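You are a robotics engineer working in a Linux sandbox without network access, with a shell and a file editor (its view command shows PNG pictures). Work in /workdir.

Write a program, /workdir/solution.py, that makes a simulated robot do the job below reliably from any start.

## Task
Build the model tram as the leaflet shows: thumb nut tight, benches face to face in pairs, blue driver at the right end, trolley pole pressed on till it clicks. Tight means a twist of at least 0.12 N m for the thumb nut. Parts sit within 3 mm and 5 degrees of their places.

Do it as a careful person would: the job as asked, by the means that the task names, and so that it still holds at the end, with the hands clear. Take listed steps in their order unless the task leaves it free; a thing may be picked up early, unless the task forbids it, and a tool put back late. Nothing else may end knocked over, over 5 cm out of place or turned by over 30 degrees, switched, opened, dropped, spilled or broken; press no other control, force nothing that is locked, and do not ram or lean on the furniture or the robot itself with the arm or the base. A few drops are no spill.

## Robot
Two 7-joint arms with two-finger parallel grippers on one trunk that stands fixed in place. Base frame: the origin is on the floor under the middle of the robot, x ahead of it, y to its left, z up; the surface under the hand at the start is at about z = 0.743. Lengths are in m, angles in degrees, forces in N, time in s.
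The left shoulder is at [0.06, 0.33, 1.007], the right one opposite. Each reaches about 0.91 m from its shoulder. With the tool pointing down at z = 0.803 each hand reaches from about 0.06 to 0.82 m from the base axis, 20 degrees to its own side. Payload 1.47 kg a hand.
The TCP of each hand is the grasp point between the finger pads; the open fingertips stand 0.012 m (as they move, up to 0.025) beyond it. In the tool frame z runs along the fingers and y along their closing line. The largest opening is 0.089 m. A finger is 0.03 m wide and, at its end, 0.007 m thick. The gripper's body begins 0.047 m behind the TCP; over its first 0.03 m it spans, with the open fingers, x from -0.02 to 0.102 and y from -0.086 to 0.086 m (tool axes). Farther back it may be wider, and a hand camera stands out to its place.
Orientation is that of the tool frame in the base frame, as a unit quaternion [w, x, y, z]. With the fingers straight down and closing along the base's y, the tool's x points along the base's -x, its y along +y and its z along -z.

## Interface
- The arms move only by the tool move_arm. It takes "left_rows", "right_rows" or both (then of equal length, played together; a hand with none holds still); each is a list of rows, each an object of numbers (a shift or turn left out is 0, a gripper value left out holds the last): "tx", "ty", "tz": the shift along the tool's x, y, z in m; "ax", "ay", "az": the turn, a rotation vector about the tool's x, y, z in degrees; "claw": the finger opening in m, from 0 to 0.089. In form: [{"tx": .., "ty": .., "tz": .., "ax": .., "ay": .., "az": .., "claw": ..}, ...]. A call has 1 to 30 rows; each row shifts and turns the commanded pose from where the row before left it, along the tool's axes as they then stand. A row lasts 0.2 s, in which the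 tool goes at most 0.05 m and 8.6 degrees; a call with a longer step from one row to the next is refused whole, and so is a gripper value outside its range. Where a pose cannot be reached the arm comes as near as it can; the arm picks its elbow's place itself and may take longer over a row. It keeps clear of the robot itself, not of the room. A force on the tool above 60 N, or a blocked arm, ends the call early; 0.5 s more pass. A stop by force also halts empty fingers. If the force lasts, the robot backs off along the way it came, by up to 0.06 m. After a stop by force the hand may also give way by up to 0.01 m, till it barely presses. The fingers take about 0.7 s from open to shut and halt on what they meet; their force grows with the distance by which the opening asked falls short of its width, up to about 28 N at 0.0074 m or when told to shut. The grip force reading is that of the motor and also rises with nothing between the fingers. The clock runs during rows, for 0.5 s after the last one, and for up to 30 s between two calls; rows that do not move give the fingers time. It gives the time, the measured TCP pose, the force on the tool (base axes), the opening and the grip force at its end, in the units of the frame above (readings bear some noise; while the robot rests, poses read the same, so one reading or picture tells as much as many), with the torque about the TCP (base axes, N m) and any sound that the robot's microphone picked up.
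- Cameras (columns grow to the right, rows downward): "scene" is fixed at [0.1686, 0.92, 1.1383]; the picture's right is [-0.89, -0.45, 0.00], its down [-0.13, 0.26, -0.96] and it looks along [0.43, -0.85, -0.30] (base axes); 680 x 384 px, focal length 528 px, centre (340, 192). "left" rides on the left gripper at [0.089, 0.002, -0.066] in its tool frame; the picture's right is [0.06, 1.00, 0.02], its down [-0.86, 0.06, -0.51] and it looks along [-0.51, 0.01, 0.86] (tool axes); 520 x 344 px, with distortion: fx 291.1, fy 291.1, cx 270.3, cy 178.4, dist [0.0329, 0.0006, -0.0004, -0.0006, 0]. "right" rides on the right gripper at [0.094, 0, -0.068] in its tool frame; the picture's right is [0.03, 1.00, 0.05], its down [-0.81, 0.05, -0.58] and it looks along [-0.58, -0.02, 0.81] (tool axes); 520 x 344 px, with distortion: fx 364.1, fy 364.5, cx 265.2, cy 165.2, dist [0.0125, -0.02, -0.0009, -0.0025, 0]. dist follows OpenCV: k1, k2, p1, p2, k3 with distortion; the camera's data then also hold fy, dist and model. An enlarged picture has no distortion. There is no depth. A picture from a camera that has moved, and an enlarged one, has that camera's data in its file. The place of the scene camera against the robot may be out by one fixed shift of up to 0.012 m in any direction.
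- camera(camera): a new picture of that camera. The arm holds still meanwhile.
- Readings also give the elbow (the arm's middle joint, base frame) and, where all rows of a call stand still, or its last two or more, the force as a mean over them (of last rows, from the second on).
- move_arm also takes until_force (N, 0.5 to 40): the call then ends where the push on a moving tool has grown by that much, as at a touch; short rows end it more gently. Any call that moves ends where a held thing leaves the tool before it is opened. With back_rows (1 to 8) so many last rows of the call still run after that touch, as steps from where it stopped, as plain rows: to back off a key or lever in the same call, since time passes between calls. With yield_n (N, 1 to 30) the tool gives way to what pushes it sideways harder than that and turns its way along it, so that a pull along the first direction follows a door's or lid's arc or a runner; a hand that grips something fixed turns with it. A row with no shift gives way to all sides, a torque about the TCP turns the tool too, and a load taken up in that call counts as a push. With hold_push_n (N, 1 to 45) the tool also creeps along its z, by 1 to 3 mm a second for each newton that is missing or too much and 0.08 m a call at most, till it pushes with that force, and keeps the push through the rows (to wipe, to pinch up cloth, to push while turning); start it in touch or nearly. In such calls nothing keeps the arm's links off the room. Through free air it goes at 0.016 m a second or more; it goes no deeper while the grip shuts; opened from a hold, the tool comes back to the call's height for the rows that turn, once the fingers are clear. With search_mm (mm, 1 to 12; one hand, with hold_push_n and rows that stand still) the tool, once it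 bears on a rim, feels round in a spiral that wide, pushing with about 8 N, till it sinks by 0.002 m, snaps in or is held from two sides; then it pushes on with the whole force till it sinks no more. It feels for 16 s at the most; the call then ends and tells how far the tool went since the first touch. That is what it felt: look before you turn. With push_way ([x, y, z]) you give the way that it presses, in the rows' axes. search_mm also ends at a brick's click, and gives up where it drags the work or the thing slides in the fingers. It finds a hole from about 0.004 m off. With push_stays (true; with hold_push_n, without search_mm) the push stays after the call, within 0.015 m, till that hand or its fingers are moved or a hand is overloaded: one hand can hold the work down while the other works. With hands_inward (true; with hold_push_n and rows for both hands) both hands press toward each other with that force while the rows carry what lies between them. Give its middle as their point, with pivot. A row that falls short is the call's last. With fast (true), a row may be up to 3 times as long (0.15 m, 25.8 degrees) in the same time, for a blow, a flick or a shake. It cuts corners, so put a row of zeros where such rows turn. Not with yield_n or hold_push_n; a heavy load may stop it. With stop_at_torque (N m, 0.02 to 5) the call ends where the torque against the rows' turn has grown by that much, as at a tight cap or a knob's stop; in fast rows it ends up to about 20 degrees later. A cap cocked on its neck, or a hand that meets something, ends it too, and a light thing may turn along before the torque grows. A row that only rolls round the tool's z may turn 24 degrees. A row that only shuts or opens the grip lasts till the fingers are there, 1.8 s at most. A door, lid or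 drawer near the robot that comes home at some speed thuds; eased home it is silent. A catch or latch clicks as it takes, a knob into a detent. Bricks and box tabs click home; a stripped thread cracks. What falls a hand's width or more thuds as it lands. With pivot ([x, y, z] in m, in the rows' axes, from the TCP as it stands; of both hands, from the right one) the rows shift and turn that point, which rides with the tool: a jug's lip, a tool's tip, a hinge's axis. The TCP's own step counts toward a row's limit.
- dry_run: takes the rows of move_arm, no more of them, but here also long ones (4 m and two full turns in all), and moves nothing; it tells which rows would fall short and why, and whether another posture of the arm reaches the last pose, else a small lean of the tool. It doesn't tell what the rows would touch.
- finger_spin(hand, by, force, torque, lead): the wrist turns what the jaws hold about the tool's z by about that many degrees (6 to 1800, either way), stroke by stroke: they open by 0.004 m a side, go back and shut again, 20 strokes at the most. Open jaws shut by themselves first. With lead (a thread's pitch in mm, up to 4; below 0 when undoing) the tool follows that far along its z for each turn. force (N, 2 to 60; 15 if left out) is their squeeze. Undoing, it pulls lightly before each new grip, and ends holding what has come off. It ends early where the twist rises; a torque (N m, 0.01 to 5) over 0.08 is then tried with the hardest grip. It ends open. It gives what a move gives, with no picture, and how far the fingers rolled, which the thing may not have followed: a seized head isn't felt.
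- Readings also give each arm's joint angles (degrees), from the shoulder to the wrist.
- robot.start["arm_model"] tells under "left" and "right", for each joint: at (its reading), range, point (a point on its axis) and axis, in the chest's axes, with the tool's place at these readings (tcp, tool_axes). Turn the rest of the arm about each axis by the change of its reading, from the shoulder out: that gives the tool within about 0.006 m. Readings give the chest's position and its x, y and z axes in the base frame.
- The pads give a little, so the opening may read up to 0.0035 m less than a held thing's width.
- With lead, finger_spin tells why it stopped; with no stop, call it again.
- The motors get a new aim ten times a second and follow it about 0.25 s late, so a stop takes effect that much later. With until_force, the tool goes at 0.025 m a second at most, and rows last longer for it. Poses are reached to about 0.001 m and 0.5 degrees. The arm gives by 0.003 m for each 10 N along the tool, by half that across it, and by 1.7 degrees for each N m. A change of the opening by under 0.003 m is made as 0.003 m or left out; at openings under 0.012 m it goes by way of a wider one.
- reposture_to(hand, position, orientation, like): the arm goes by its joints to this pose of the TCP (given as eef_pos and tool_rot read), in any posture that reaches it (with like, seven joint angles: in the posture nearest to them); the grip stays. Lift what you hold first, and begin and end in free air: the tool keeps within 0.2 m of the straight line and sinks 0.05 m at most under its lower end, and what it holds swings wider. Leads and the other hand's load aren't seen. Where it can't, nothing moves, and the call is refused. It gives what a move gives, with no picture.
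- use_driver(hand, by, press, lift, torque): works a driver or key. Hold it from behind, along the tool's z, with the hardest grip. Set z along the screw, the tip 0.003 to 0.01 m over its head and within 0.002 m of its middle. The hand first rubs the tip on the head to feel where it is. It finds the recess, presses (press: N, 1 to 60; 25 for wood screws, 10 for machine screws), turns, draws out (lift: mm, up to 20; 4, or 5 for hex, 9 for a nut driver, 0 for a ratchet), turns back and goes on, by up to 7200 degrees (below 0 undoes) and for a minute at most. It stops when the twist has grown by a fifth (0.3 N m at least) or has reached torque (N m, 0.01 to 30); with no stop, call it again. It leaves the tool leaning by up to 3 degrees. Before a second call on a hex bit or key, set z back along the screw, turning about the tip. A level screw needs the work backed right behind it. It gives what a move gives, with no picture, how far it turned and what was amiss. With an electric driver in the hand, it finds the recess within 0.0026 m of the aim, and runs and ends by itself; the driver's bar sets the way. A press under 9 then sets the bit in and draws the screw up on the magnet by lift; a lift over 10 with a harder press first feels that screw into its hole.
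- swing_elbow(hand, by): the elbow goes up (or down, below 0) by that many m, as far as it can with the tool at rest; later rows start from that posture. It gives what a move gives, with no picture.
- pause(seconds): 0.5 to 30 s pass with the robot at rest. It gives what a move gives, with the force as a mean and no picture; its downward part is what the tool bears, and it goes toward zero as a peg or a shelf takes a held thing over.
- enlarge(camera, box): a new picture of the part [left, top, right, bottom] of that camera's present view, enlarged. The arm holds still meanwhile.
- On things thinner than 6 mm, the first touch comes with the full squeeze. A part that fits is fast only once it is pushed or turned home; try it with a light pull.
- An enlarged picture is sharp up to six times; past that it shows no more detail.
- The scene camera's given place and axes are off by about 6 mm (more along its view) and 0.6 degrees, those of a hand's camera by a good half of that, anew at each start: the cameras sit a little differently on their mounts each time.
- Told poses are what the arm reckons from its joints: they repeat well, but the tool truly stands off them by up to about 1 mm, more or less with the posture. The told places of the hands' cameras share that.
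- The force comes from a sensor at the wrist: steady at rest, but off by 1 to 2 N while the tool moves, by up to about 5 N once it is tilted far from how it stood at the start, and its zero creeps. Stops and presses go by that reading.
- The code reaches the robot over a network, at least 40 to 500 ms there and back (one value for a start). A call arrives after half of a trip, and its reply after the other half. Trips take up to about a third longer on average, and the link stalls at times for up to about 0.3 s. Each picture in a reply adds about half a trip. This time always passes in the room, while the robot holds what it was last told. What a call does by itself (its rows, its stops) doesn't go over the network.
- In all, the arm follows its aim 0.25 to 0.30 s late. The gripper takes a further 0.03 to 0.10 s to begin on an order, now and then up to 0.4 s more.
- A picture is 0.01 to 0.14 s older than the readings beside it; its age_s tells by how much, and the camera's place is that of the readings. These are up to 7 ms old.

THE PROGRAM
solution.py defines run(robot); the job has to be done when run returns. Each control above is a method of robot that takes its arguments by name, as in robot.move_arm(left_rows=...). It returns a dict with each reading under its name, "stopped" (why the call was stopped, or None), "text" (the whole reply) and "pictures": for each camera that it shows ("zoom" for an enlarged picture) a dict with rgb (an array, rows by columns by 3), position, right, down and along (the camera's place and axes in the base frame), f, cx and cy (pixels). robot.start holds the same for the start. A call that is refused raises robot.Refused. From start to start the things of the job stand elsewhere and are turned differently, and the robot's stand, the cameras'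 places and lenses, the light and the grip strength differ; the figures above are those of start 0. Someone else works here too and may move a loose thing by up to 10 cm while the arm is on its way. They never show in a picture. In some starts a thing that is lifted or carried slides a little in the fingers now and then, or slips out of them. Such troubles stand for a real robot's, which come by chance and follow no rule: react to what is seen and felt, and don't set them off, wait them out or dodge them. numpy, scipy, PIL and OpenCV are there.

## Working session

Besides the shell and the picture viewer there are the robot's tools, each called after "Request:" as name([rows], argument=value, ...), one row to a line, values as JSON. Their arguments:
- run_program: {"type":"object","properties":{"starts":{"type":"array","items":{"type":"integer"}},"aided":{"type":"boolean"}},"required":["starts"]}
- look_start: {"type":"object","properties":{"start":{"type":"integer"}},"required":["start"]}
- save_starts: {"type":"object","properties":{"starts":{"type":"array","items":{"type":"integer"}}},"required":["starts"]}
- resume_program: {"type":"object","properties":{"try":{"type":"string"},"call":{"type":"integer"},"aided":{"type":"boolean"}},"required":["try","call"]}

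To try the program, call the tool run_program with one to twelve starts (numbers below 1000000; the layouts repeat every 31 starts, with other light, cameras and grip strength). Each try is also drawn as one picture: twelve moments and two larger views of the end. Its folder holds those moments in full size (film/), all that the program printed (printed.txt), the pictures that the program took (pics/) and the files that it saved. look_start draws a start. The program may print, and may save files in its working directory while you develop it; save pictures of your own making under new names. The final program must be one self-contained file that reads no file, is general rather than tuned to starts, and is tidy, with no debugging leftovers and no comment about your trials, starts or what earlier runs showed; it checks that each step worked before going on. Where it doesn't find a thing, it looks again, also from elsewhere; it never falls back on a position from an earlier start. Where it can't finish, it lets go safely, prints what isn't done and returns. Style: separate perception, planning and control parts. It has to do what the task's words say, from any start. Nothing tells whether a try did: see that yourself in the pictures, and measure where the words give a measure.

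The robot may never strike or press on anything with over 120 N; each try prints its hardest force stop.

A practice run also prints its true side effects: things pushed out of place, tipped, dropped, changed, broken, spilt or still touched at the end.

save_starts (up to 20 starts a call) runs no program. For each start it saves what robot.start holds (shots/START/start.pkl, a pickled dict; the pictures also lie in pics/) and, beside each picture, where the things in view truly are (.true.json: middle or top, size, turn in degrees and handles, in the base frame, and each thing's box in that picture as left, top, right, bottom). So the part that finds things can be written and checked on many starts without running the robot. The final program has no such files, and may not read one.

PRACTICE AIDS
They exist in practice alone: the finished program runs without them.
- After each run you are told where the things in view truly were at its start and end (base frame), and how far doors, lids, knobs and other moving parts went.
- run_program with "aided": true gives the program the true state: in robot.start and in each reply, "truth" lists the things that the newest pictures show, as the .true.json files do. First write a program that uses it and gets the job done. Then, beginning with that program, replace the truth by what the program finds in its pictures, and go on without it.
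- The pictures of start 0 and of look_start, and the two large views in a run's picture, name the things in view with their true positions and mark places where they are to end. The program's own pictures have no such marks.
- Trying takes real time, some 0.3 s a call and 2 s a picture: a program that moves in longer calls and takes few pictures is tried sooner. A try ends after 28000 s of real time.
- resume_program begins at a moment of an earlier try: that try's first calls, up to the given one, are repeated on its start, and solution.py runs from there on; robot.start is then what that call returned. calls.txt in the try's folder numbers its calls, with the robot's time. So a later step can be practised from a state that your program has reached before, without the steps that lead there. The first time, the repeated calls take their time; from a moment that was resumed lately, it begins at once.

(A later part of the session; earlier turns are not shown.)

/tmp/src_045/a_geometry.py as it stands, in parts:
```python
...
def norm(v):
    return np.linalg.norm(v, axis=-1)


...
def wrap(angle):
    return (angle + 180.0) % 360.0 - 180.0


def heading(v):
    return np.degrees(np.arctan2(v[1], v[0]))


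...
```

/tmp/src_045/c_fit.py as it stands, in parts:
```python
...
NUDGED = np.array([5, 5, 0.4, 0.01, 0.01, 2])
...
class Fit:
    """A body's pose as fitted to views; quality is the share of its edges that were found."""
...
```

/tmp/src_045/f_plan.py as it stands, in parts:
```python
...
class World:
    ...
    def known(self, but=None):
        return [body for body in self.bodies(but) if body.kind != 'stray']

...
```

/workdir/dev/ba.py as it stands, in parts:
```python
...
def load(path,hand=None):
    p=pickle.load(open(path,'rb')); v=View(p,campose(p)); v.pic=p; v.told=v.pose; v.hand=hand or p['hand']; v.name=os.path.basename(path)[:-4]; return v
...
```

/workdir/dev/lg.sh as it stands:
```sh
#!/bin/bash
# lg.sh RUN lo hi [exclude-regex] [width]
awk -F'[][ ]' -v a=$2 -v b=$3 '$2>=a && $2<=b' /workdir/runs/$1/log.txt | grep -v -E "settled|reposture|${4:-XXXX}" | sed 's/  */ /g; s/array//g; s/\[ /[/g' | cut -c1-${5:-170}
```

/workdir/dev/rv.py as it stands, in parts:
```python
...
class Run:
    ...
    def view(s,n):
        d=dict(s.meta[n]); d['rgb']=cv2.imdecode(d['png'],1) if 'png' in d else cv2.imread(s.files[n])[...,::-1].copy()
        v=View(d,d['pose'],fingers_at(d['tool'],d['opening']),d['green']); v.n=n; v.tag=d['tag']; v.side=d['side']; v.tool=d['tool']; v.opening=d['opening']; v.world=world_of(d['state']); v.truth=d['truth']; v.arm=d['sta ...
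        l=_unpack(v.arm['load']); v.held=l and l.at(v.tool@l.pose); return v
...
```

```bash
cd /workdir && dev/lg.sh 045_start23 868 915 '' 150; grep -n "IN_FINGERS\|SLIDING\|HANDED_OVER\|^NUDGED\|^RESTING" src/c_fit.py; cd dev; python3 rv.py 045_start23 870-903
```

```text
[869 1393s] felt True 3.66 above goal; xy [0.04 -0.28] F [-0.1 -0.3 0.3]
[870 1399s] slipped in: F [-0.9 -0.3 0.6] at [0.05 0.08 -0.04]
[871 1401s] felt True 4.46 above goal; xy [-0.05 0.17] F [-0.3 -0.2 1.1]
[871 1401s] HEIGHT near side -0.54 F [-0.3 -0.2 1.1] T [0.05 -0.04 -0.01] off [0.3 -0.08 -0.54]
[874 1403s] fit _is_seated floor q=0.74 n=570 [0.52 -0.04 0.04 -0. -0. 0.01]
[874 1403s] fit <genexpr> side q=0.80 n=558 [0.16 0.08 0.12 -0. 0. 0.01]
[874 1403s] fit <genexpr> side q=0.80 n=559 [0.16 0.32 0.37 -0.63 0.18 0.01]
[874 1403s] PLAN far side left side [562. 398. 779.] cost 0.0 w4 lean 0 up [-0. 0. 1.] seat
[878 1409s] fit _fit_or_forget side q=0.92 n=422 [0.05 0.81 -0. 0. 0. 0.02]
[882 1416s] grasp 4.1/4 [0.29 0. -0.32 0. 0. 0. ] [0.2 -0.5 0.9]
[886 1423s] fit check_load side q=0.82 n=280 [0.95 -0.72 -0.01 0.14 -0.18 0.41]
[886 1423s] fit check_load side q=0.82 n=275 [1.1 -0.75 -1.41 0.18 -1.15 0.47]
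[886 1423s] fit line_up floor q=0.85 n=506 [-0.04 0.1 0.34 -0. -0. 0.13]
[889 1429s] fit check_load side q=0.83 n=277 [-0.58 -0.37 -0.01 0.01 -0.55 -0. ]
[889 1429s] fit check_load side q=0.83 n=276 [-0.5 -0.36 -1.09 0.07 -0.97 -0.01]
[889 1429s] fit line_up floor q=0.83 n=439 [-0.24 -0.22 -0.03 -0. -0. -0.02]
[891 1432s] felt True 9.98 above goal; xy [-0.53 -0.53] F [-0.2 -0.2 1. ]
[892 1438s] slipped in: F [-1.1 -0.3 0.7] at [-0.34 0.15 6.71]
[893 1439s] felt True 8.41 above goal; xy [0.33 0.73] F [-1. -0.7 1.2]
[893 1439s] HEIGHT far side 3.41 F [-1. -0.7 1.2] T [-0.03 -0.01 -0.04] off [-0.46 0.15 3.41]
[895 1440s] fit check_load side q=0.88 n=251 [0.01 0.25 0.08 0.13 -0.31 0.04]
[895 1440s] fit check_load side q=0.87 n=283 [-0.42 0.1 2.74 0.03 0.03 0.18]
[895 1440s] fit line_up floor q=0.77 n=446 [0.37 0.08 0.02 -0. -0. 0.08]
[897 1443s] felt True 10.36 above goal; xy [-0.23 -1.13] F [-0.5 -0.1 1.3]
[899 1451s] slipped in: F [-1.1 -0.1 0.6] at [-0.42 -0.52 6.42]
[900 1452s] felt True 8.82 above goal; xy [-0.79 0.33] F [-0.2 -0.3 1.3]
[900 1452s] HEIGHT far side 3.82 F [-0.2 -0.3 1.3] T [0.01 -0.04 -0.01] off [-0.24 -0.33 3.82]
[902 1453s] fit check_load side q=0.81 n=276 [-0.12 -0.09 -0.01 -0.16 -0.07 0.1 ]
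[902 1453s] fit check_load side q=0.81 n=276 [0.05 -0.09 -1.16 -0.13 -0.31 0.12]
[902 1453s] fit line_up floor q=0.77 n=451 [-0.07 -0.04 0.06 -0. -0. 0.1 ]
[904 1456s] felt True 10.07 above goal; xy [0.07 -0.69] F [-0.5 -0.1 1.4]
[906 1464s] slipped in: F [-0.7 0.1 0.8] at [-0.24 -0.75 5.96]
[907 1466s] felt True 8.16 above goal; xy [-0.21 -0.05] F [-0.2 -0.1 1.1]
[907 1466s] HEIGHT far side 3.16 F [-0.2 -0.1 1.1] T [0. -0.05 -0.01] off [0.52 -0.19 3.16]
[909 1467s] fit check_load side q=0.88 n=249 [0.16 0.08 0.06 0.04 -0.32 -0.11]
[909 1467s] fit check_load side q=0.84 n=277 [-0.06 -0.1 1.41 0.06 -0.11 0.04]
[909 1467s] fit line_up floor q=0.72 n=492 [0.03 0.17 -0.01 -0. -0. 0.14]
[911 1470s] felt True 9.76 above goal; xy [0.26 -0.75] F [-0.3 -0.4 1.5]
[912 1476s] slipped in: F [-1.7 -1.3 2. ] at [-0.47 -0.94 5.73]
[913 1477s] felt True 8.92 above goal; xy [-0.19 0.15] F [-0.8 -1.5 1. ]
[913 1477s] HEIGHT far side 3.92 F [-0.8 -1.5 1. ] T [0.01 -0.01 -0.04] off [-0.12 -0.21 3.92]
[915 1478s] fit check_load side q=0.89 n=248 [-0.26 0.47 0.05 -0.1 -0.2 0.13]
[915 1478s] fit check_load side q=0.86 n=277 [-0.54 0.31 1.69 -0.15 -0.02 0.29]
[915 1478s] fit line_up floor q=0.76 n=465 [0.14 -0.29 -0. -0. -0. 0.17]
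22:RESTING = np.array([20, 20, 0.15, 0.01, 0.01, 30])
25:NUDGED = np.array([5, 5, 0.4, 0.01, 0.01, 2])
28:IN_FINGERS = np.array([1.5, 0.4, 0.2, 0.2, 0.6, 0.3])
29:HANDED_OVER = np.array([2, 0.4, 2, 1, 1.5, 1.5])
30:SLIDING = np.array([10, 0.5, 10, 0.5, 15, 0.5])
```

View /workdir/dev/v/a.png

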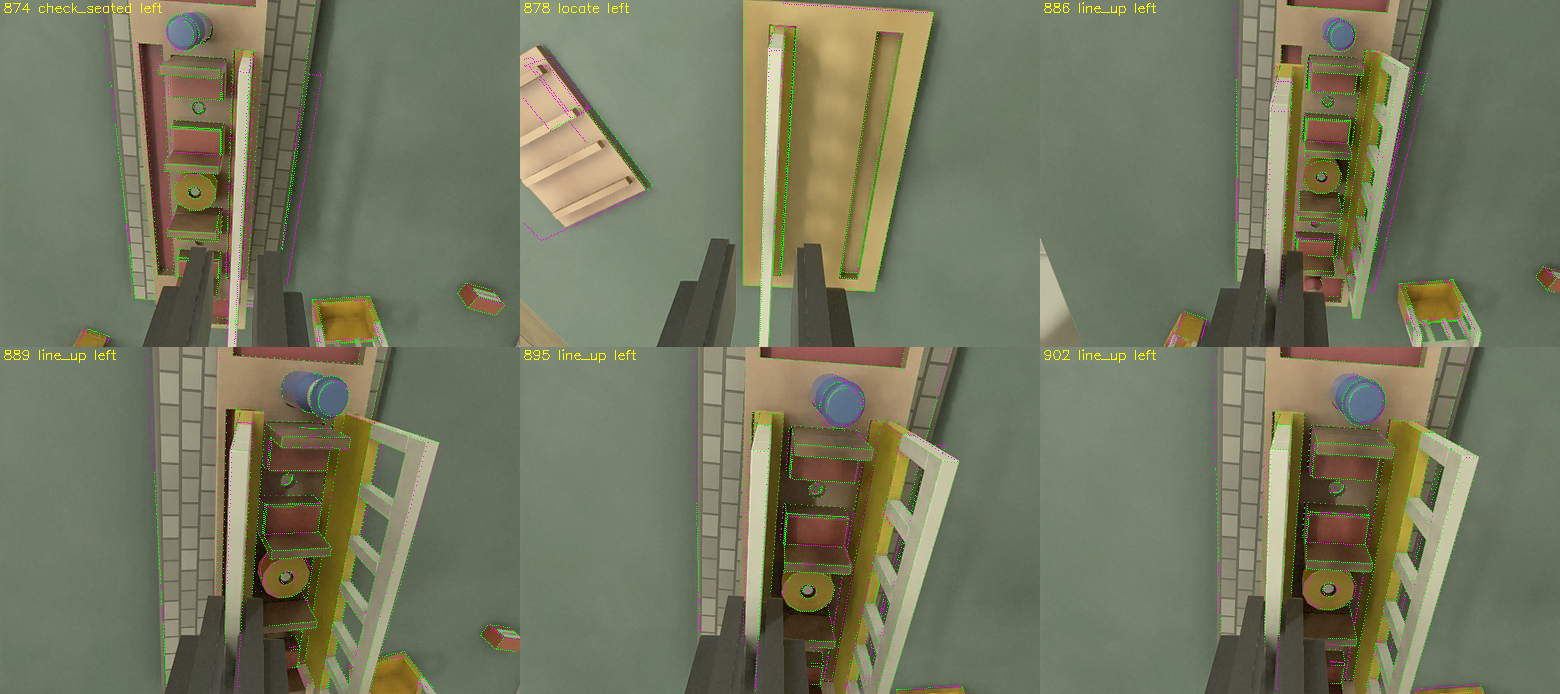

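```bash
cd /workdir && cat src/d_detect.py src/d_fallen.py
```

```text
# ======================================================================================
# Perception: recognising the things in a picture
# ======================================================================================

def grown(mask, pixels):
    return cv2.dilate(mask.astype(np.uint8), np.ones((2 * pixels + 1,) * 2, np.uint8)) > 0


def stout(mask, pixels):
    """The parts of a mask that are thicker than some pixels each way."""
    return grown(~grown(~mask, pixels), pixels)


def silhouette(view, pixels):
    """The mask of the convex hull of some pixels."""
    mask = np.zeros(view.size[::-1], np.uint8)
    if len(pixels):
        cv2.fillConvexPoly(mask, cv2.convexHull(pixels.clip(-5000, 5000).astype(np.int32)), 1)
    return mask > 0


def pixel_grid(low, high, cell):
    return np.stack(np.meshgrid(*[np.arange(a, b + cell, cell) for a, b in zip(low, high)]), -1)


class Sketch:
    """A coarse drawing of the paints that a body would show in a view, and a ring around them."""

    def __init__(self, view, body, others=(), cells=36):
        corners = view.project(body.hull).clip(-2000, 2500)
        self.cell = max(1.0, 2 * body.shape.radius / max(view.pixel_size(body.middle), 0.02) / cells)
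        self.grid = pixel_grid(corners.min(0) - 3 * self.cell, corners.max(0) + 3 * self.cell, self.cell)
        _, _, paint, owner = cast([body, *others], view.eye, view.rays(self.grid.reshape(-1, 2)))
        self.paint, owner = paint.reshape(self.grid.shape[:2]), owner.reshape(self.grid.shape[:2])
        self.inside = owner == 0
        self.ring = grown(self.inside, 3) & ~grown(self.inside, 1)


class Evidence:
    """How well each paint would explain each pixel of a view, beside what is known to be there."""
    WARMER = np.float32([0.6, 0.15, -0.79])

    def __init__(self, view, known):
        self.view = view
        self.match = self._match_paints()
        fingers = [silhouette(view, view.project(apply(finger.pose, solid.points)))
                   for finger in view.fingers for solid in finger.shape.solids]
        self.open = ~grown(np.any(fingers, 0), int(view.f / 50))
        self.table = stout(self.open & (self.match[0] > 0.5), 2)
        ground = [np.argwhere(self.table)[:, ::-1], *[view.project(body.hull) for body in known if body.kind != 'leaflet']]
        self.within = ~grown(~silhouette(view, np.vstack(ground)), 2)
        self.explain(known)

    def _match_paints(self):
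        rgb = cv2.GaussianBlur(self.view.soft, (0, 0), min(1.5, self.view.f / 1200))
        rgb *= (COLOURS['table'] / self.view.green).astype(np.float32)
        green = np.float32(COLOURS['table'])
        share = rgb @ green / (green @ green)
        cast_off = rgb - share[..., None] * green
        off_green = norm(cast_off - 0.65 * dot(cast_off, self.WARMER) * self.WARMER) / (1.2 + 0.045 * norm(rgb))
        if (off_green < 0.6).mean() > 0.05:
            exposure = np.clip(np.median(share[off_green < 0.6]), 0.5, 2)
            rgb, share = rgb / exposure, share / exposure
        hue, light = tint(rgb), lightness(rgb)
        match = [1 / (1 + off_green ** 6 + (share / 1.9) ** 12 + (0.33 / (share + 0.01)) ** 8)]
        lit_table = match[0] / (1 + (0.55 / (share + 0.01)) ** 10)
        for paint_hue, paint_light in zip(TINTS[1:], LIGHTNESSES[1:]):
            depth = np.clip(hue @ paint_hue / (paint_hue @ paint_hue + 1e-6), 0.5, 1.4)
            miss = norm((hue - depth[..., None] * paint_hue) / (0.17 + np.array([0.12, 0.33]) * norm(paint_hue))) ** 2
            lighter = light - paint_light
            miss += (lighter / np.where(lighter > 0, 0.55, 0.95)) ** 2
            match.append((1 - lit_table) / (1 + (miss / 2) ** 2))
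        return np.array(match, np.float32)

    def explain(self, known):
        """Works out which pixels the table and the known bodies leave unexplained."""
        view, self.known = self.view, known
        grid = pixel_grid((0, 0), view.size, 3)
        depth, _, paint, owner = cast(self.known, view.eye, view.rays(grid.reshape(-1, 2)))
        rows, columns = ((np.arange(n) + 1) // 3 for n in view.size[::-1])
        self.depth, paint, owner = (a.reshape(grid.shape[:2])[rows][:, columns] for a in (depth, paint, owner))
        slack = int(np.clip(view.f / 250, 2, 8))
        expected = np.max([self.match[p] * grown(paint == p, slack) for p in np.unique(paint)], 0)
        printed = [number for number, body in enumerate(self.known) if body.kind == 'leaflet']
        expected[grown(np.isin(owner, printed), 3 * slack)] = 1
        self.covered = grown(owner >= 0, slack)
        explained = np.where(self.covered, np.maximum(np.minimum(1, 2.5 * expected), self.match[0]), expected)
        self.strange = (1 - explained) * self.open
        seeming = 0.4 * (1 - self.match[0]) + 0.6 * self.match
        self.gain = (seeming * self.strange + (1.4 * self.match - 1) * explained * ~self.covered) * self.open
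        self.lead = self.gain + (self.match - expected) * explained * self.covered * self.open

    def blurred_lead(self, paints, spot, blur):
        lead = np.zeros_like(self.lead)
        for paint in np.unique(paints):
            lead[paint] = cv2.blur(self.lead[paint], (int(3 * blur / self.view.pixel_size(spot)) | 1,) * 2)
        return lead

    def blobs(self):
        """The pixels of each unexplained patch on the table, the largest first."""
        mask = self.within & (self.strange > 0.5)
        mask = cv2.morphologyEx(mask.astype(np.uint8), cv2.MORPH_CLOSE, np.ones((3, 3), np.uint8))
        labels = cv2.connectedComponents(mask)[1]
        kept = labels[stout(mask > 0, int(np.clip(self.view.f / 200, 2, 12)))]
        return sorted((np.argwhere(labels == k)[:, ::-1] for k in np.unique(kept)), key=len, reverse=True)

    def main_blobs(self):
        """The blobs that show whole, or in the middle of the picture."""
        return [blob for blob in self.blobs() if self.wholeness(blob) > 0.9 or self.view.shows(blob, self.view.size / 3).any()]

    def sharpness(self, blob):
        """The share of a blob's free border that is a sharp edge; it is small for a shadow."""
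        mask, light = self.mask(blob), np.log(cv2.GaussianBlur(self.view.soft, (0, 0), 1) + 10)
        edges = grown(np.hypot(*[norm(slope) for slope in np.gradient(light, axis=(0, 1))]) > 0.085, 3)
        border = grown(mask, 1) & (mask == 0) & ~grown(self.covered, 4)
        return (edges & border).sum() / (border.sum() + 10)

    def mask(self, blob):
        mask = np.zeros_like(self.strange)
        mask[blob[:, 1], blob[:, 0]] = 1
        return mask

    def wholeness(self, blob):
        """The share of a blob's border that is not cut off by a finger or by the picture's edge."""
        mask = np.pad(self.mask(blob), 5)
        return np.pad(self.open, 5)[grown(mask, 5) & ~grown(mask, 4)].mean()

    def is_worth_a_look(self, blob, spot):
        """Whether a blob is whole, of a part's size at least, and still unexplained."""
        area = self.strange[blob[:, 1], blob[:, 0]].sum()
        return area > 0.4 * len(blob) and area * self.view.pixel_size(spot) ** 2 > 60 and self.wholeness(blob) > 0.8

    def denies(self, body):
        """Whether a body should show, but does not."""
        score, shown = self.rate(body)
        return shown > 0.9 and score < (-0.7 if body.kind == 'stray' else 0.3)

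    def levels(self, blob, table_level):
        """The heights of the level surfaces that lie behind a blob."""
        rays = self.view.rays(blob[::1 + len(blob) // 300])
        depth, normal, _, owner = cast(self.known, self.view.eye, rays)
        heights = np.where(owner < 0, table_level, self.view.eye[2] + depth * rays[:, 2])[normal[:, 2] > 0.99]
        values, counts = np.unique(heights.round(1), return_counts=True)
        return [values[k] for k in np.argsort(-counts)[:3] if counts[k] > 0.1 * len(heights)] or [table_level]

    def _cells(self, image, grid, cell):
        image = cv2.blur(image, (int(cell) | 1,) * 2)
        return self.view.sample(grid, image) * self.view.shows(grid)

    def slide(self, body, blob, cache):
        """The body slid along its level to where it best explains a blob, and its score there."""
        view, sketch = self.view, Sketch(self.view, body)
        key = round(sketch.cell, 1)
        if key not in cache:
            grid = pixel_grid(blob.min(0) - 44 * sketch.cell, blob.max(0) + 44 * sketch.cell, sketch.cell)
            cache[key] = grid, *(self._cells(image, grid, sketch.cell) for image in (self.mask(blob), self.strange)), {}
        grid, own, strange, gains = cache[key]

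        def summed(image, mask):
            return cv2.matchTemplate(image, mask.astype(np.float32), cv2.TM_CCORR)

        area = max(sketch.inside.sum(), 1)
        score = -0.4 * summed(strange, sketch.ring) / max(sketch.ring.sum(), 1)
        for paint in np.unique(sketch.paint[sketch.inside]):
            if paint not in gains:
                gains[paint] = self._cells(self.gain[paint], grid, sketch.cell)
            score += summed(gains[paint], sketch.inside & (sketch.paint == paint)) / area
        covered = summed(own, sketch.inside)
        score = np.where(covered < 0.1 * area, -1, score + 0.4 * covered / max(own.sum(), 1))
        row, column = np.unravel_index(score.argmax(), score.shape)
        middle = view.on_level(view.project(body.middle) + grid[row, column] - sketch.grid[0, 0], body.middle[2])
        return score.max(), body.at(shift(*(middle - body.middle)) @ body.pose)

    def beside(self, body):
        return [other for other in self.known if not body.is_same(other)]

    def rate(self, body):
        """How well a body's paints match what shows of it, and which share of it shows."""
        sketch = Sketch(self.view, body, self.beside(body), 64)
        pixels = np.clip(np.rint(sketch.grid).astype(int), 0, self.view.size - 1)
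        at = pixels[..., 1], pixels[..., 0]
        shown = self.view.shows(sketch.grid) & self.open[at]
        inside, ring = sketch.inside & shown, sketch.ring & shown
        if not inside.any():
            return 0.0, 0.0
        match = self.match[(sketch.paint, *at)]
        agree = 0.4 + 0.6 * match - 1.4 * self.match[0][at] * (1 - match)
        score = agree[inside].mean() - 0.4 * self.strange[at][ring].sum() / max(ring.sum(), 1)
        return score, inside.sum() / Sketch(self.view, body, (), 64).inside.sum()


def coverage(view, body, blob):
    """The share of a blob that lies within a body's outline."""
    return silhouette(view, view.project(body.hull))[blob[:, 1], blob[:, 0]].mean()


class Sighting:
    """A guess at a body, fitted to views and judged by its edges and its paints."""

    def __init__(self, evidences, body, freedom=None, reach=None):
        if freedom is None:
            freedom = RESTING if body.pose[2, 2] > 0.999 else LYING
        self.fit = Fit(body, [evidence.view for evidence in evidences], evidences[0].beside(body), freedom,
                       reach or max(3.0, 0.08 * body.shape.radius))
        self.body = self.fit.body
        paints, shown = np.array([evidence.rate(self.body) for evidence in evidences]).T
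        self.paints, self.shown = paints @ shown / (shown.sum() + 1e-6), shown.max()
        self.score = (self.paints + self.fit.quality) / 2
        self.is_sound = self.shown > 0.5 and self.score > (0.5 if body.kind in VARIANTS else 0.62)


def guesses(evidence, blob, kinds, levels):
    """Bodies that rest in their usual way and may explain a blob, with their scores, the best first."""
    view, cache, found = evidence.view, {}, []
    for kind, level in itertools.product(kinds, levels):
        for up in usual_ups(kind):
            height = Body(kind, resting(kind, up, 0, Z * level)).middle[2]
            spot = np.r_[view.on_level(blob.mean(0), height)[:2], level]
            sketch = Sketch(view, Body(kind, resting(kind, up, 45, spot)))
            if sketch.inside.sum() * sketch.cell ** 2 > 5 * len(blob):
                continue

            def tried(yaw, spot):
                return *evidence.slide(Body(kind, resting(kind, up, yaw, spot)), blob, cache), yaw

            full = 30 if kind in ROUND else 360 if kind in ONE_WAY else 180
            coarse = [tried(yaw, spot) for yaw in range(0, full, 6 if kind == 'pole' else 20)]
            peaks = [c for k, c in enumerate(coarse) if c[0] >= max(coarse[k - 1][0], coarse[(k + 1) % len(coarse)][0])]
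            for best in sorted(peaks, key=lambda c: -c[0])[:2]:
                for step in (8, 3) if best[0] > 0.1 else ():
                    there = np.r_[best[1].middle[:2], level]
                    best = max((tried(best[2] + k * step, there) for k in (-1, 0, 1)), key=lambda c: c[0])
                found.append(best[:2])
    return sorted(found, key=lambda guess: -guess[0])


def identify(evidence, blob, kinds, table_level):
    """The bodies that best explain a blob: one thing, or the rack with what stands in it."""
    def merit(sighting):
        return sighting.score + 0.25 * min(0.8, coverage(evidence.view, sighting.body, blob))

    sightings = []
    for _, guess in guesses(evidence, blob, kinds, evidence.levels(blob, table_level))[:6]:
        variants = [Sighting([evidence], Body(guess.kind, guess.pose, shape), reach=7) for shape in VARIANTS.get(guess.kind, ())]
        sightings += variants or [Sighting([evidence], guess)]
    best = max((sighting for sighting in sightings if sighting.is_sound), key=merit, default=None)
    return best.body.members() if best and merit(best) > 0.8 else []


def recognise(evidence, kinds, table_level):
    """The bodies that a view leaves unexplained; each then counts as known in it."""
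    found, barren = [], set()
    while len(found) < 8 and len(barren) < 5:
        blobs = [blob for blob in evidence.main_blobs() if tuple(blob[0]) not in barren]
        if not blobs:
            break
        bodies = identify(evidence, blobs[0], kinds, table_level)
        bodies = [body for body in bodies if not any(body.is_same(other) for other in evidence.known)]
        if not bodies:
            barren.add(tuple(blobs[0][0]))
            continue
        found += bodies
        evidence.explain(evidence.known + bodies)
    return found


def find_again(evidence, body):
    """The best sighting of a large body that may have been pushed away and turned."""
    tries = [(2, body)]
    for blob in evidence.blobs()[:2]:
        cache = {}
        tries += [evidence.slide(body.at(body.pose @ turn(Z * yaw)), blob, cache) for yaw in range(-60, 61, 4)]
    return max((Sighting([evidence], moved) for _, moved in sorted(tries, key=lambda t: -t[0])[:5]), key=lambda s: s.score)


def stray(view, blob, level):
    """A body that stands for a blob which is none of the known things."""
    centre, size, yaw = cv2.minAreaRect(view.on_level(blob, level)[:, :2].astype(np.float32))
    shape = Shape([block(size[0] + 1, size[1] + 1, (0, min(60, 5 + 1.5 * min(size))), 'wood')])
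    return Body('stray', shift(*centre, level) @ turn(Z * yaw), shape)


def mark_strength(view, body, others):
    """How much the marked strip of a body differs from the plain one; None where they do not show."""
    colours = []
    for xs, y, zs in MARKS[body.kind]:
        points = apply(body.pose, [(x, y, z) for x in xs for z in zs])
        pixels = view.project(points)
        depth = cast([body, *others, *view.fingers], view.eye, unit(points - view.eye))[0]
        seen = view.shows(pixels, 2) & (depth > norm(points - view.eye) - 2.5)
        if seen.sum() < 15:
            return None
        colours.append(view.sample(pixels[None, seen])[0].mean(0))
    return norm(tint(colours[0]) - tint(colours[1]))


def swivelled(view, pole):
    """The pole's pose, turned about its round base till its rod lies on what shows as brass."""
    poses = np.array([pole.pose @ turn(Z * angle) for angle in np.arange(-20, 20, 0.25)])
    pixels = view.project(apply_each(poses @ POLE_ROD, np.outer(range(6, 66), Z)))
    red, _, blue = np.moveaxis(np.log(view.soft + 4), -1, 0)
    brass = cv2.GaussianBlur(np.clip(5 * (red - blue) - 1, 0, 1), (0, 0), 0.8 / view.pixel_size(pole.middle))
    sums = view.sample(pixels, brass)[:, view.shows(pixels, 6).all(0)].sum(1)
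    return poses[sums.argmax()] if sums.max() > 2 + np.median(sums) else pole.pose


def straight_edge(points):
    """The frame in the middle of the longest line of points across the robot's front."""
    def lined_up(yaw):
        local = apply(turn(Z * -yaw), points)
        depth = np.sort(local[:, 0])
        start = depth[np.argmax(np.searchsorted(depth, depth + 14) - np.arange(len(depth)))]
        return local[np.abs(local[:, 0] - start - 7) <= 7]

    yaw = max(np.arange(-50, 50, 0.5), key=lambda yaw: len(lined_up(yaw)) - lined_up(yaw)[:, 0].std() * 5)
    return turn(Z * yaw) @ shift(*np.median(lined_up(yaw), 0))


class Table:
    """The table's height and outline, and the leaflet on it, as far as wide views have shown them."""

    def __init__(self, level):
        self.level, self.shots, self.leaflet = level, [], None
        self.frame, self.low, self.high = shift(250), np.array([0, -500]), np.array([600, 500])

    def add(self, evidence):
        bare = stout(evidence.table, 6)
        border, rim = bare & grown(~np.pad(bare, 1), 1)[1:-1, 1:-1], bare & grown(~bare & evidence.open, 1)
        self.shots.append((evidence.view, evidence.table.astype(np.uint8), {'border': border, 'rim': rim}))

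    def _points(self, which):
        points = np.vstack([view.on_level(np.argwhere(masks[which])[:, ::-1], self.level) for view, _, masks in self.shots])
        points = points[norm(points[:, :2]) < 1500]
        return points[np.unique(np.rint(points / 5), axis=0, return_index=True)[1]]

    def _showed(self, points):
        """Whether the table's top showed at any point of each row of points."""
        return np.any([view.sample(view.project(points), bare) * view.shows(view.project(points))
                       for view, bare, _ in self.shots], (0, 2))

    def outline(self):
        rim = self._points('rim')
        self.frame = straight_edge(rim[rim[:, 0] < 600])
        local = apply(inv(self.frame), self._points('border'))
        self.low, self.high = np.r_[0, local[:, 1].min()], local[:, :2].max(0)
        rim = rim[self.edge_gap(rim) > 60]
        before_leaflet = rim[~self._showed(rim[:, None] + np.outer(range(30, 180, 10), X))]
        self.leaflet = self._leaflet(straight_edge(before_leaflet)) if len(before_leaflet) > 30 else None

    def _leaflet(self, frame):
        """The leaflet with its lower edge in a frame; it reaches both ways to where the table showed."""
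        ys = np.arange(-480, 481, 2)
        bare = ys[self._showed(apply(frame, [[(x, y, 0) for x in (20, 30, 40)] for y in ys]))]
        return Body('leaflet', frame, leaflet_shape((bare[bare < 0].max(initial=ys[0]), bare[bare > 0].min(initial=ys[-1]))))

    def wall_gap(self, points):
        """How far points are from the lines of the side and back edges, where walls may stand."""
        local = apply(inv(self.frame), points)
        return np.minimum((self.high - local[..., :2]).min(-1), local[..., 1] - self.low[1])

    def edge_gap(self, points):
        return np.minimum(self.wall_gap(points), apply(inv(self.frame), points)[..., 0])


# ======================================================================================
# Perception: finding a part that may lie any way, as after a fall
# ======================================================================================

class Portraits:
    """What shows of a part from directions all around: evenly spread points, their paints, and its area."""

    def __init__(self, kind):
        shape, rises = SHAPES[kind], np.degrees(np.arcsin(np.linspace(-0.997, 0.997, 300)))
        frames = np.array([turn(Z * 137.5 * k) @ turn(Y * (90 - rise)) for k, rise in enumerate(rises)])[:, :3, :3]
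        cell, shots = shape.radius / 32, []
        grid = pixel_grid((-36 * cell,) * 2, (36 * cell,) * 2, cell).reshape(-1, 2)
        for frame in frames:
            eye, rays = shape.middle + 280 * frame[:, 2], unit(grid @ frame[:, :2].T - 280 * frame[:, 2])
            depth, _, paint = shape.cast(eye, rays)
            hits = np.flatnonzero(np.isfinite(depth))
            some = hits[np.linspace(0, len(hits) - 1, 120).astype(int)]
            shots.append((eye + rays[some] * depth[some, None], paint[some], len(hits) * cell ** 2))
        self.shape, self.directions = shape, frames[:, :, 2]
        self.points, self.paints, self.areas = map(np.array, zip(*shots))

    def explained_areas(self, poses, view, lead):
        """How much more of a view the part would explain at each pose, given each paint's lead in each pixel."""
        toward_eye = (view.eye - apply_each(poses, self.shape.middle[None])) @ poses[:, :3, :3]
        shot = (toward_eye[:, 0] @ self.directions.T).argmax(1)
        pixels = view.project(apply_each(poses, self.points[shot]))
        column, row = np.moveaxis(np.clip(np.rint(pixels), 0, view.size - 1).astype(int), -1, 0)
        return (lead[self.paints[shot], row, column] * view.shows(pixels)).mean(1) * self.areas[shot]


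@functools.cache
def portraits_of(kind):
    return Portraits(kind)


def centred(shape, middles, turns):
    """The poses of a shape with its middle at some points."""
    poses = np.tile(np.eye(4), (len(middles), 1, 1))
    poses[:, :3, :3], poses[:, :3, 3] = turns.as_matrix(), middles - turns.apply(shape.middle)
    return poses


def likely_poses(evidences, kind, spot, spread):
    """Lets many random poses around a spot climb to where they explain most; returns the best ones, all different."""
    portraits, shape, random = portraits_of(kind), SHAPES[kind], np.random.default_rng(0)
    turns = Rotation.from_quat(random.normal(size=(3000, 4)))
    middles = spot + random.uniform(-spread, spread, (len(turns), 3)) * (1, 1, 0.5)
    for scale, kept in zip(np.geomspace(1, 0.08, 14), np.geomspace(600, 60, 14).astype(int)):
        stride, count = scale * (4 + shape.radius / 12), 6000 // len(turns)
        steps = random.normal(size=(count, len(turns), 6)) * (np.arange(count) > 0)[:, None, None]
        parent = np.tile(np.arange(len(turns)), count)
        middles = middles[parent] + stride * steps[..., :3].reshape(-1, 3)
        turns = Rotation.from_rotvec(0.25 * scale * steps[..., 3:].reshape(-1, 3)) * turns[parent]
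        poses = centred(shape, middles, turns)
        scores = sum(portraits.explained_areas(poses, evidence.view, evidence.blurred_lead(shape.paints, spot, stride / 2))
                     for evidence in evidences).reshape(count, -1)
        best = np.argsort(-scores.max(0))[:kept]
        best += scores.argmax(0)[best] * scores.shape[1]
        middles, turns = middles[best], turns[best]
    distinct = []
    for pose in centred(shape, middles, turns):
        if not any(norm(gap(pose @ likeness, other, shape.middle)) < 25 for other in distinct for likeness in likenesses(kind)):
            distinct.append(pose)
    return distinct[:8]


def find_in_any_pose(evidences, kind, spot, spread):
    """The part that views from several sides show near a spot and that is not known yet, or None."""
    def is_real(sighting):
        parts = [other for other in evidences[0].known if other.kind not in FIXTURES]
        return sighting.is_sound and not any(sighting.body.is_same(part) or sighting.body.penetrates(part) for part in parts)

    def best_of(poses):
        sightings = [Sighting(evidences, Body(kind, pose), ANY_POSE / 2) for pose in poses]
        return max(sightings, key=lambda sighting: sighting.score + is_real(sighting))

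    pose, middle = best_of(likely_poses(evidences, kind, spot, spread)).body.pose, SHAPES[kind].middle
    best = best_of([pose @ shift(*middle) @ turn(half_turn) @ shift(*-middle) for half_turn in 180 * np.eye(4, 3)] + [pose])
    return best.body if is_real(best) else None


def clues(evidence, kind, table):
    """The spots where a view best suggests a part of some kind, with the share of it that each would make up."""
    view, shape = evidence.view, SHAPES[kind]
    lead = np.maximum(evidence.lead[np.unique(shape.paints)].max(0), 0) * evidence.within
    pixel = view.pixel_size(view.on_level(view.centre, table.level))
    share = cv2.GaussianBlur(lead, (0, 0), 0.35 * np.sqrt(np.median(portraits_of(kind).areas)) / pixel)
    found = []
    while len(found) < 4 and share.max() > 0.1:
        _, strength, _, (column, row) = cv2.minMaxLoc(share)
        distance = min(evidence.depth[row, column], norm(view.on_level((column, row), table.level) - view.eye))
        found.append((strength, view.eye + view.rays((column, row)) * (distance - 10)))
        cv2.circle(share, (column, row), int((shape.radius + 10) / pixel), 0, -1)
    return [(strength, spot) for strength, spot in found if table.edge_gap(spot) > -10]
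```

```bash
cd /workdir/dev && cat t28.py; python3 t28.py 2>&1 | tail -70 | cut -c1-150
```

```text
import glob,re,numpy as np,collections
out=collections.defaultdict(list)
num=lambda s:np.array([float(x) for x in re.findall(r'-?\d+\.?\d*',s)])
for f in sorted(glob.glob('/workdir/runs/04[3-9]*/log.txt')+glob.glob('/workdir/runs/0[5-9]*/log.txt')):
    L=open(f).read().splitlines(); plan=None
    for i,l in enumerate(L):
        if '] PLAN' in l: plan=num(re.search(r'\w \[([^\]]*)\] (skew|cost)',l)[1])
        m=re.search(r'SETBACK the (\w+) slipped',l)
        if m:
            k=m[1]; inj='DROPPED' in L[i-1]; p=num(L[i-1].split('[')[2].split(']')[0]) if inj else num(l.split(' at ')[1]) if ' at ' in l else plan
            row=re.search(r'row (\d+)',L[i-1]); r=None
            for l2 in L[i+1:]:
                if '] PLAN' in l2: break
                m2=re.search(rf'note {k} \[([^\]]*)\]',l2)
                if m2: r=num(m2[1])
            out[k].append(('' if inj else f'n{row and row[1]}:')+('LOST' if r is None else str(round(np.hypot(*(r-p)[:2])))))
for k,v in out.items(): print(k,' '.join(v))
truck 32 34 12 19 14 33 16 12
bench 17 3 199 3 14 66 24 16 31 86 107 LOST n14:98 LOST n8:99 154
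plinth n5:3
driver 91 28 24 n3:8 113 3 48 n8:35 77 LOST
side 19 43 55 38 n4:1 15 n5:43
cab 24 2 142 80 79
box 15 n19:99 15 17 n23:319 n22:332 n5:201
pole n30:LOST n6:109 78 n4:37 n4:30 113
wheelset n4:2 25 24 n6:LOST 50 72 12
roof n4:0 48
floor n15:42 43 41 41
nut 26 33 n9:71 n17:47 n10:81
passenger 13
```

```bash
cd /workdir && grep -n -E "TABLE|PLAN|SETBACK|DROPPED|left the" runs/045_start27/log.txt | sed 's/  */ /g' | cut -c1-330 | head -12; grep -n -E "TABLE|PLAN|SETBACK|DROPPED" runs/045_start26/log.txt | sed 's/  */ /g' | cut -c1-200 | sed -n '2p;$p' ; grep -E "PLAN|DROPPED" runs/045_start26/log.txt | tail -2| sed 's/  */ /g'; ls runs/045_start27; grep -n "move_arm" runs/045_start27/calls.txt | head -2 | cut -c1-200
```

```text
7:[52 88s] TABLE -3.0 [411.28 111.7 ] [ 0. -661.85] [760.79 648.73] [986.27 76.33 887.5 ]
36:[99 166s] TABLE -3.0 [407.86 114.52] [ 0. -657.49] [759.79 645.6 ] [988.17 75.57 891.41]
67:[153 269s] PLAN None left floor [510. 105. 751.] cost 8.3 w58 lean 0 up [-0. -0. 1.] [680. 600. 747.] [-0. -0. 1.] to 0
74:[171 307s] PLAN None left plinth [679. 89. 779.] cost 0.6 w20 lean 0 up [-0. -0. 1.] [520. 60. 747.] [0. 0. 1.] to 0
81:[188 339s] PLAN left wheelset right wheelset [ 638. -260. 758.] cost 5.9 w21.8 lean 0 up [0. 0. 1.] [ 640. -320. 758.] [0. 0. 1.] to 0
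88:[208 380s] PLAN left wheelset right wheelset [ 640. -320. 758.] cost 0.0 w52 lean 0 up [0. 0. 1.] seat
103:[233 425s] PLAN right wheelset left wheelset [537. 384. 758.] cost 6.9 w21.8 lean 0 up [-0. -0. 1.] [720. 240. 758.] [0. 0. 1.] to 0
106:[247 450s] < move_arm stopped in row 6 (left hand): the held thing left the tool; the commanded pose is now the measured one
107:[247 450s] SETBACK the wheelset slipped out of the fingers 1
35:[96 153s] TABLE 1.5 [346.75 47.25] [ 0. -700.21] [760.91 606.74] [907.76 -28.11 890.65]
256:[581 1049s] SETBACK the driver slipped out of the fingers 1
[569 1029s] PLAN driver right driver [ 556. -232. 766.] cost 0.0 w12 lean 0 up [ 0. -0. 1.] seat
[581 1049s] DROPPED driver [ 577. -127. 843.] 7 15
calls.txt
film
film.png
log.txt
pics
pins.pkl
printed.txt
solution.py
states.pkl
views.pkl
2:2 1.5 s move_arm
4:4 5.8 s move_arm
```

```bash
cd /workdir && dev/lg.sh 045_start27 233 275 | head -24; dev/lg.sh 045_start26 581 600 | head; cd dev; cat > /tmp/t.py <<'E'
from rv import *
for name,kind in (('045_start27','wheel'),('045_start26','driver')):
    R=Run(name); last=None
    for n,d in R.meta.items():
        t=d['truth']; ts=t if isinstance(t,list) else sum(t.values(),[]) if t else []
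        s=[(x['name'],np.round(np.array(x.get('middle',x.get('top')))*1000).tolist()) for x in ts if kind in x['name'] and 'rest' not in x['name']]
        if s and s!=last: print(name,n,s); last=s
E
python3 - < /tmp/t.py 2>&1 | tail -20 | cut -c1-200
```

```text
[233 425s] fit _is_seated plinth q=0.80 n=233 [0.21 0.27 -0.06 -0. 0. -0.03]
[233 425s] fit <genexpr> wheelset q=0.87 n=478 [-0.76 -0.16 0.4 -0. 0. 0.26]
[233 425s] fit <genexpr> wheelset q=0.87 n=477 [-0.73 -0.08 0.51 -0.3 -0.06 0.34]
[233 425s] PLAN right wheelset left wheelset [537. 384. 758.] cost 6.9 w21.8 lean 0 up [-0. -0. 1.] [720. 240. 758.] [0. 0. 1.] to 0
[240 439s] fit _fit_or_forget wheelset q=0.62 n=495 [0.28 -1.19 -0.24 -0. -0. -1.38]
[244 446s] grasp 21.6/21.8 [0.07 0. -0.03 0. -0.17 0. ] [-0.3 0.1 0.4]
[247 450s] < move_arm stopped in row 6 (left hand): the held thing left the tool; the commanded pose is now the measured one
[247 450s] SETBACK the wheelset slipped out of the fingers 1
[248 452s] < move_arm heard: thud, thud
[266 482s] PIN wheelset [550. 372. 759.] 28 None 0.49
[581 1049s] DROPPED driver [577. -127. 843.] 7 15
[581 1049s] SETBACK the driver slipped out of the fingers 1
[582 1051s] < move_arm heard: thud, thud, thud, thud
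[599 1076s] PIN driver [577. -127. 770.] 25 None 0.43
Traceback (most recent call last):
  File "<stdin>", line 6, in <module>
TypeError: unsupported operand type(s) for *: 'NoneType' and 'int'
```

```bash
cd /workdir && grep -H -E "SETBACK" runs/03[4-9]*/log.txt runs/04*/log.txt | grep -v -E "slipped out" | sed 's/runs\///; s/\/log.txt//; s/SETBACK //' | awk '{k=$1; sub(/:.*/,"",k); $1="";$2="";$NF=""; c[k":"$0]++} END{for(i in c) print i, c[i]}' | sort | cut -c1-120; ls -d runs/03[4-9]* runs/04* | wc -l
```

```text
034_start3:  the fingers met something on their way to the plinth  1
034_start5:  the nut lies a little differently  1
034_start5:  the right arm was stopped: stopped in row 11 (left hand): the force on the tool passed its limit at 75 N (t
036_start11:  the side is not where it was  18
036_start12:  the bench 3 met something above its place  2
036_start12:  the bench is not where it was  1
036_start12:  the right arm fell short  1
036_start35:  the right arm has no way to its goal  14
036_start36:  the right arm was stopped: stopped in row 12 (right hand): the arm was blocked (forearm on something outsi
036_start36:  the wheelset is not where it was  1
036_start37:  the near side slid too far in the fingers  1
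036_start37:  the nut lies a little differently  1
036_start37:  the pole is not where it was  3
036_start37:  the right arm was stopped: stopped in row 11 (right hand): the held thing left the tool; the commanded pos
036_start8:  the right camera could not be calibrated  4
039_start11:  the bench is not where it was  1
039_start36:  the left arm fell short  25
039_start36:  the left arm was stopped: stopped in row 14 (left hand): the force on the tool passed its limit at 72 N (t
039_start36:  the left arm was stopped: stopped in row 4 (left hand): the force on the tool passed its limit at 60 N (th
039_start36:  the model is not where it was  1
039_start36:  the right arm has no way to its goal  1
039_start37:  the left arm fell short  1
039_start9:  the bench 4 slid too far in the fingers  1
039_start9:  the bench lies a little differently  1
042_start36:  the nut lies a little differently  1
043_start13:  the fingers met something on their way to the truck  15
043_start14:  the bench 3 met something above its place  2
043_start14:  the bench is not where it was  1
043_start16:  the bench is not where it was  1
043_start16:  the fingers met something on their way to the roof  1
043_start18:  the driver does not sit right in the fingers  1
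043_start18:  the truck is not where it was  1
045_start19:  the bench is not where it was  1
045_start20:  the fingers did not close on the floor  1
045_start21:  the fingers did not close on the pole  22
045_start21:  the pole lies a little differently  4
045_start22:  the left arm fell short  1
045_start23:  the box is not where it was  1
045_start23:  the driver does not go in  2
045_start23:  the far side does not go in  1
045_start23:  the fingers did not close on the pole  15
045_start23:  the fingers met something on their way to the pole  9
045_start23:  the nut lies a little differently  1
045_start23:  the pole is not where it was  2
045_start24:  the box is not where it was  1
045_start28:  the nut lies a little differently  1
045_start29:  the near side does not go in  1
43
```

```bash
cd /workdir/dev; cat > t29.py <<'E'
# truth history of things: python3 t29.py RUN name
from rv import *
R=Run(sys.argv[1]); last={}
for n,d in R.meta.items():
    t=d['truth']; ts=t if isinstance(t,list) else sum(t.values(),[]) if t else []
    for x in ts:
        if sys.argv[2] in x['name']:
            p=next((v for k,v in x.items() if isinstance(v,list) and len(v)==3),None); p=np.round(np.array(p)*1000)
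            seen=last.setdefault(x['name'],[]); m=[s for s in seen if np.linalg.norm(s[0]-p)<6]
            if m: m[0][2]=n
            else: seen.append([p,n,n])
for k,v in last.items(): print(k,[(p.astype(int).tolist(),a,b) for p,a,b in v])
E
for s in 19:bench 23:box 24:box; do grep -E "not where" runs/045_start${s%:*}/log.txt 2>/dev/null || grep -E "not where" ../runs/045_start${s%:*}/log.txt | head -1; python3 t29.py 045_start${s%:*} ${s#*:} | cut -c1-600; done; python3 t29.py 045_start20 floor
```

```text
[525 943s] SETBACK the bench is not where it was 1
tram bench [([411, -38, 752], 17, 428), ([430, 594, 752], 17, 516), ([466, 354, 752], 17, 467), ([518, -333, 752], 17, 495), ([452, -72, 744], 441, 578), ([529, 130, 830], 475, 476), ([529, 130, 810], 479, 480), ([529, 130, 799], 487, 1018), ([537, 101, 838], 504, 505), ([536, 102, 810], 508, 509), ([536, 101, 799], 516, 1018), ([378, 570, 752], 525, 552), ([548, 56, 840], 562, 563), ([549, 53, 809], 566, 567), ([548, 54, 799], 574, 1018), ([638, -198, 764], 586, 586), ([639, -200, 745], 598, 610), ([680, -201, 773], 619, 619), ([680, -200, 752], 628, 642), ([557, 24, 838], 650, 651), ([555, 2
[1209 1978s] SETBACK the box is not where it was 1
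[1016 1944s] SETBACK the box is not where it was 1
tram floor [([459, 148, 736], 14, 382), ([436, 203, 736], 393, 397)]
```

```bash
cd /workdir/dev; cat > t30.py <<'E'
# true yaw/offset of truck and floor against the plinth, by number of parts built
from rv import *
for dname in sorted(glob.glob(f'/workdir/runs/{sys.argv[1]}*')):
    meta=pickle.load(open(dname+'/views.pkl','rb')); out={}
    for d in meta:
        t=d['truth']; ts=t if isinstance(t,list) else sum(t.values(),[]) if t else []
        g=lambda k:next((x for x in ts if k in x['name']),None); p=g('plinth'); n=len(d['state']['model'])
        if not p: continue
        yk=[k for k in p if 'turn' in k or 'yaw' in k][0]; pk=next(k for k,v in p.items() if isinstance(v,list) and len(v)==3)
        for k,m in (('truck',4),('floor',5)):
            x=g(k)
            if x and n>=m: out[k[0],min(n,6) if n<12 else 12]=round(wrap(2*(x[yk]-p[yk]))/2,1)
    print(os.path.basename(dname),' '.join(f'{a}{b}:{v}' for (a,b),v in sorted(out.items())))
E
python3 t30.py 04[35]
```

```text
043_start13 
043_start14 f5:-1.0 f6:-1.0 t4:-1.0 t5:-1.0 t6:-1.0
043_start15 f5:-1.0 f6:-1.0 f12:-2.0 t4:-1.0 t5:-1.0 t6:-1.0 t12:-1.0
043_start16 f5:0.0 f6:2.0 f12:1.0 t4:0.0 t5:0.0 t6:2.0 t12:1.0
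043_start17 f5:0.0 f6:-1.0 f12:-2.0 t4:0.0 t5:0.0 t6:-1.0 t12:-1.0
043_start18 f5:0.0 f6:0.0 f12:0.0 t4:0.0 t5:0.0 t6:0.0 t12:0.0
045_start19 f5:0.0 f6:0.0 f12:0.0 t4:0.0 t5:0.0 t6:0.0 t12:0.0
045_start20 t4:0.0
045_start21 f5:0.0 f6:0.0 f12:0.0 t4:0.0 t5:0.0 t6:0.0 t12:0.0
045_start22 f5:0.0 f6:-1.0 t4:0.0 t5:0.0 t6:-1.0
045_start23 f5:1.0 f6:2.0 f12:3.0 t4:1.0 t5:1.0 t6:2.0 t12:3.0
045_start24 f5:-2.0 f6:-2.0 f12:-2.0 t4:-1.0 t5:-2.0 t6:-2.0 t12:-2.0
045_start25 f5:1.0 f6:1.0 f12:1.0 t4:-1.0 t5:1.0 t6:1.0 t12:1.0
045_start26 f5:1.0 f6:-1.0 t4:0.0 t5:1.0 t6:-1.0
045_start27 
045_start28 f5:0.0 f6:0.0 t4:0.0 t5:0.0 t6:0.0
045_start29 f5:0.0 f6:0.0 f12:0.0 t4:0.0 t5:0.0 t6:0.0 t12:0.0
045_start30 t4:-2.0
```

```bash
cd /workdir/dev; cat > t31.py <<'E'
# fitted yaw of floor against plinth through a run
from rv import *
for name in sys.argv[1:]:
    R=Run(name); out={}
    for n,d in R.meta.items():
        m=len(d['state']['model'])
        if d['tag']=='line_up' and 5<=m<=17 and m not in out:
            v=R.view(n); w=v.world
            a=Fit(w.model['plinth'],[v],[*w.known(w.model['plinth']),v.held],NUDGED,6); b=Fit(w.model['floor'],[v],[*w.known(w.model['floor']),v.held],NUDGED,6)
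            r=inv(a.pose)@b.pose; out[m]=f'{m}:{heading(r[:,0]):.1f}({a.quality:.1f})'
    print(name,' '.join(out.values()),r[:2,3].round(1))
E
python3 t31.py 045_start23 045_start24 045_start25 043_start15 043_start16 043_start17
```

```text
045_start23 5:0.7(1.0) 6:0.6(0.9) 7:0.6(0.9) 8:0.6(1.0) 9:0.6(1.0) 10:0.6(0.9) 11:2.1(0.8) 12:1.9(1.0) 13:2.3(0.8) 14:3.2(0.8) 15:3.0(0.7) 16:2.9(0.9) 17:3.0(0.9) [ 0.1 -0.5]
045_start24 5:-1.7(1.0) 6:-1.9(0.9) 7:-1.8(1.0) 8:-1.9(1.0) 9:-1.9(0.9) 10:-1.8(0.9) 11:-1.6(0.9) 12:-0.7(0.7) 13:-1.8(0.9) 14:-2.1(0.9) 15:-2.0(0.8) 16:-1.0(1.0) 17:-1.4(0.7) [ 0.8 -0.6]
045_start25 5:0.9(0.9) 6:1.6(0.9) 7:1.5(1.0) 8:1.4(0.9) 9:1.4(0.9) 10:1.4(0.9) 11:1.4(0.8) 12:1.3(0.9) 13:1.0(0.9) 14:1.2(0.8) 15:1.3(0.8) 16:2.0(0.9) 17:1.3(0.9) [ 0.3 -0. ]
043_start15 5:-0.6(1.0) 6:-1.3(0.7) 7:-1.4(0.9) 8:-1.4(0.9) 9:-1.4(1.0) 10:-1.3(0.8) 11:-1.4(0.9) 12:-1.5(0.9) 13:-0.5(0.7) 14:-1.4(0.9) 15:-1.6(0.8) 16:-2.1(0.0) 17:-1.8(0.9) [1.  0.5]
043_start16 5:-0.2(0.8) 6:2.0(0.7) 7:1.6(0.9) 8:1.6(1.0) 9:1.5(0.9) 10:1.7(0.9) 11:1.9(0.8) 12:2.1(0.7) 13:1.1(0.4) 14:1.5(0.9) 15:1.0(0.7) 16:2.9(1.0) 17:2.1(0.8) [ 0.9 -1.2]
043_start17 5:-0.2(0.9) 6:-1.8(0.9) 7:-1.6(0.8) 8:-1.8(0.8) 9:-1.7(0.9) 10:-1.7(0.8) 11:-1.4(0.8) 12:-2.3(0.8) [-0.3  1.1]
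```

```bash
cd /workdir; ls start0/pics runs/045_start23/film; tail -c 1500 runs/045_start24/printed.txt
```

```text
runs/045_start23/film:
00_0s.png
01_73s.png
02_202s.png
03_392s.png
04_667s.png
05_920s.png
06_1403s.png
07_1911s.png
08_2355s.png
09_2749s.png
10_3378s.png
11_3773s.png

start0/pics:
000_left.json
000_left.png
000_right.json
000_right.png
000_scene.json
000_scene.png
Setback: the truck slipped out of the fingers
Setback: the floor slipped out of the fingers
Setback: the nut slipped out of the fingers
Setback: the bench slipped out of the fingers
Setback: the side slipped out of the fingers
Setback: the box is not where it was
Setback: the box slipped out of the fingers
Setback: the pole slipped out of the fingers
The tram is built.
```

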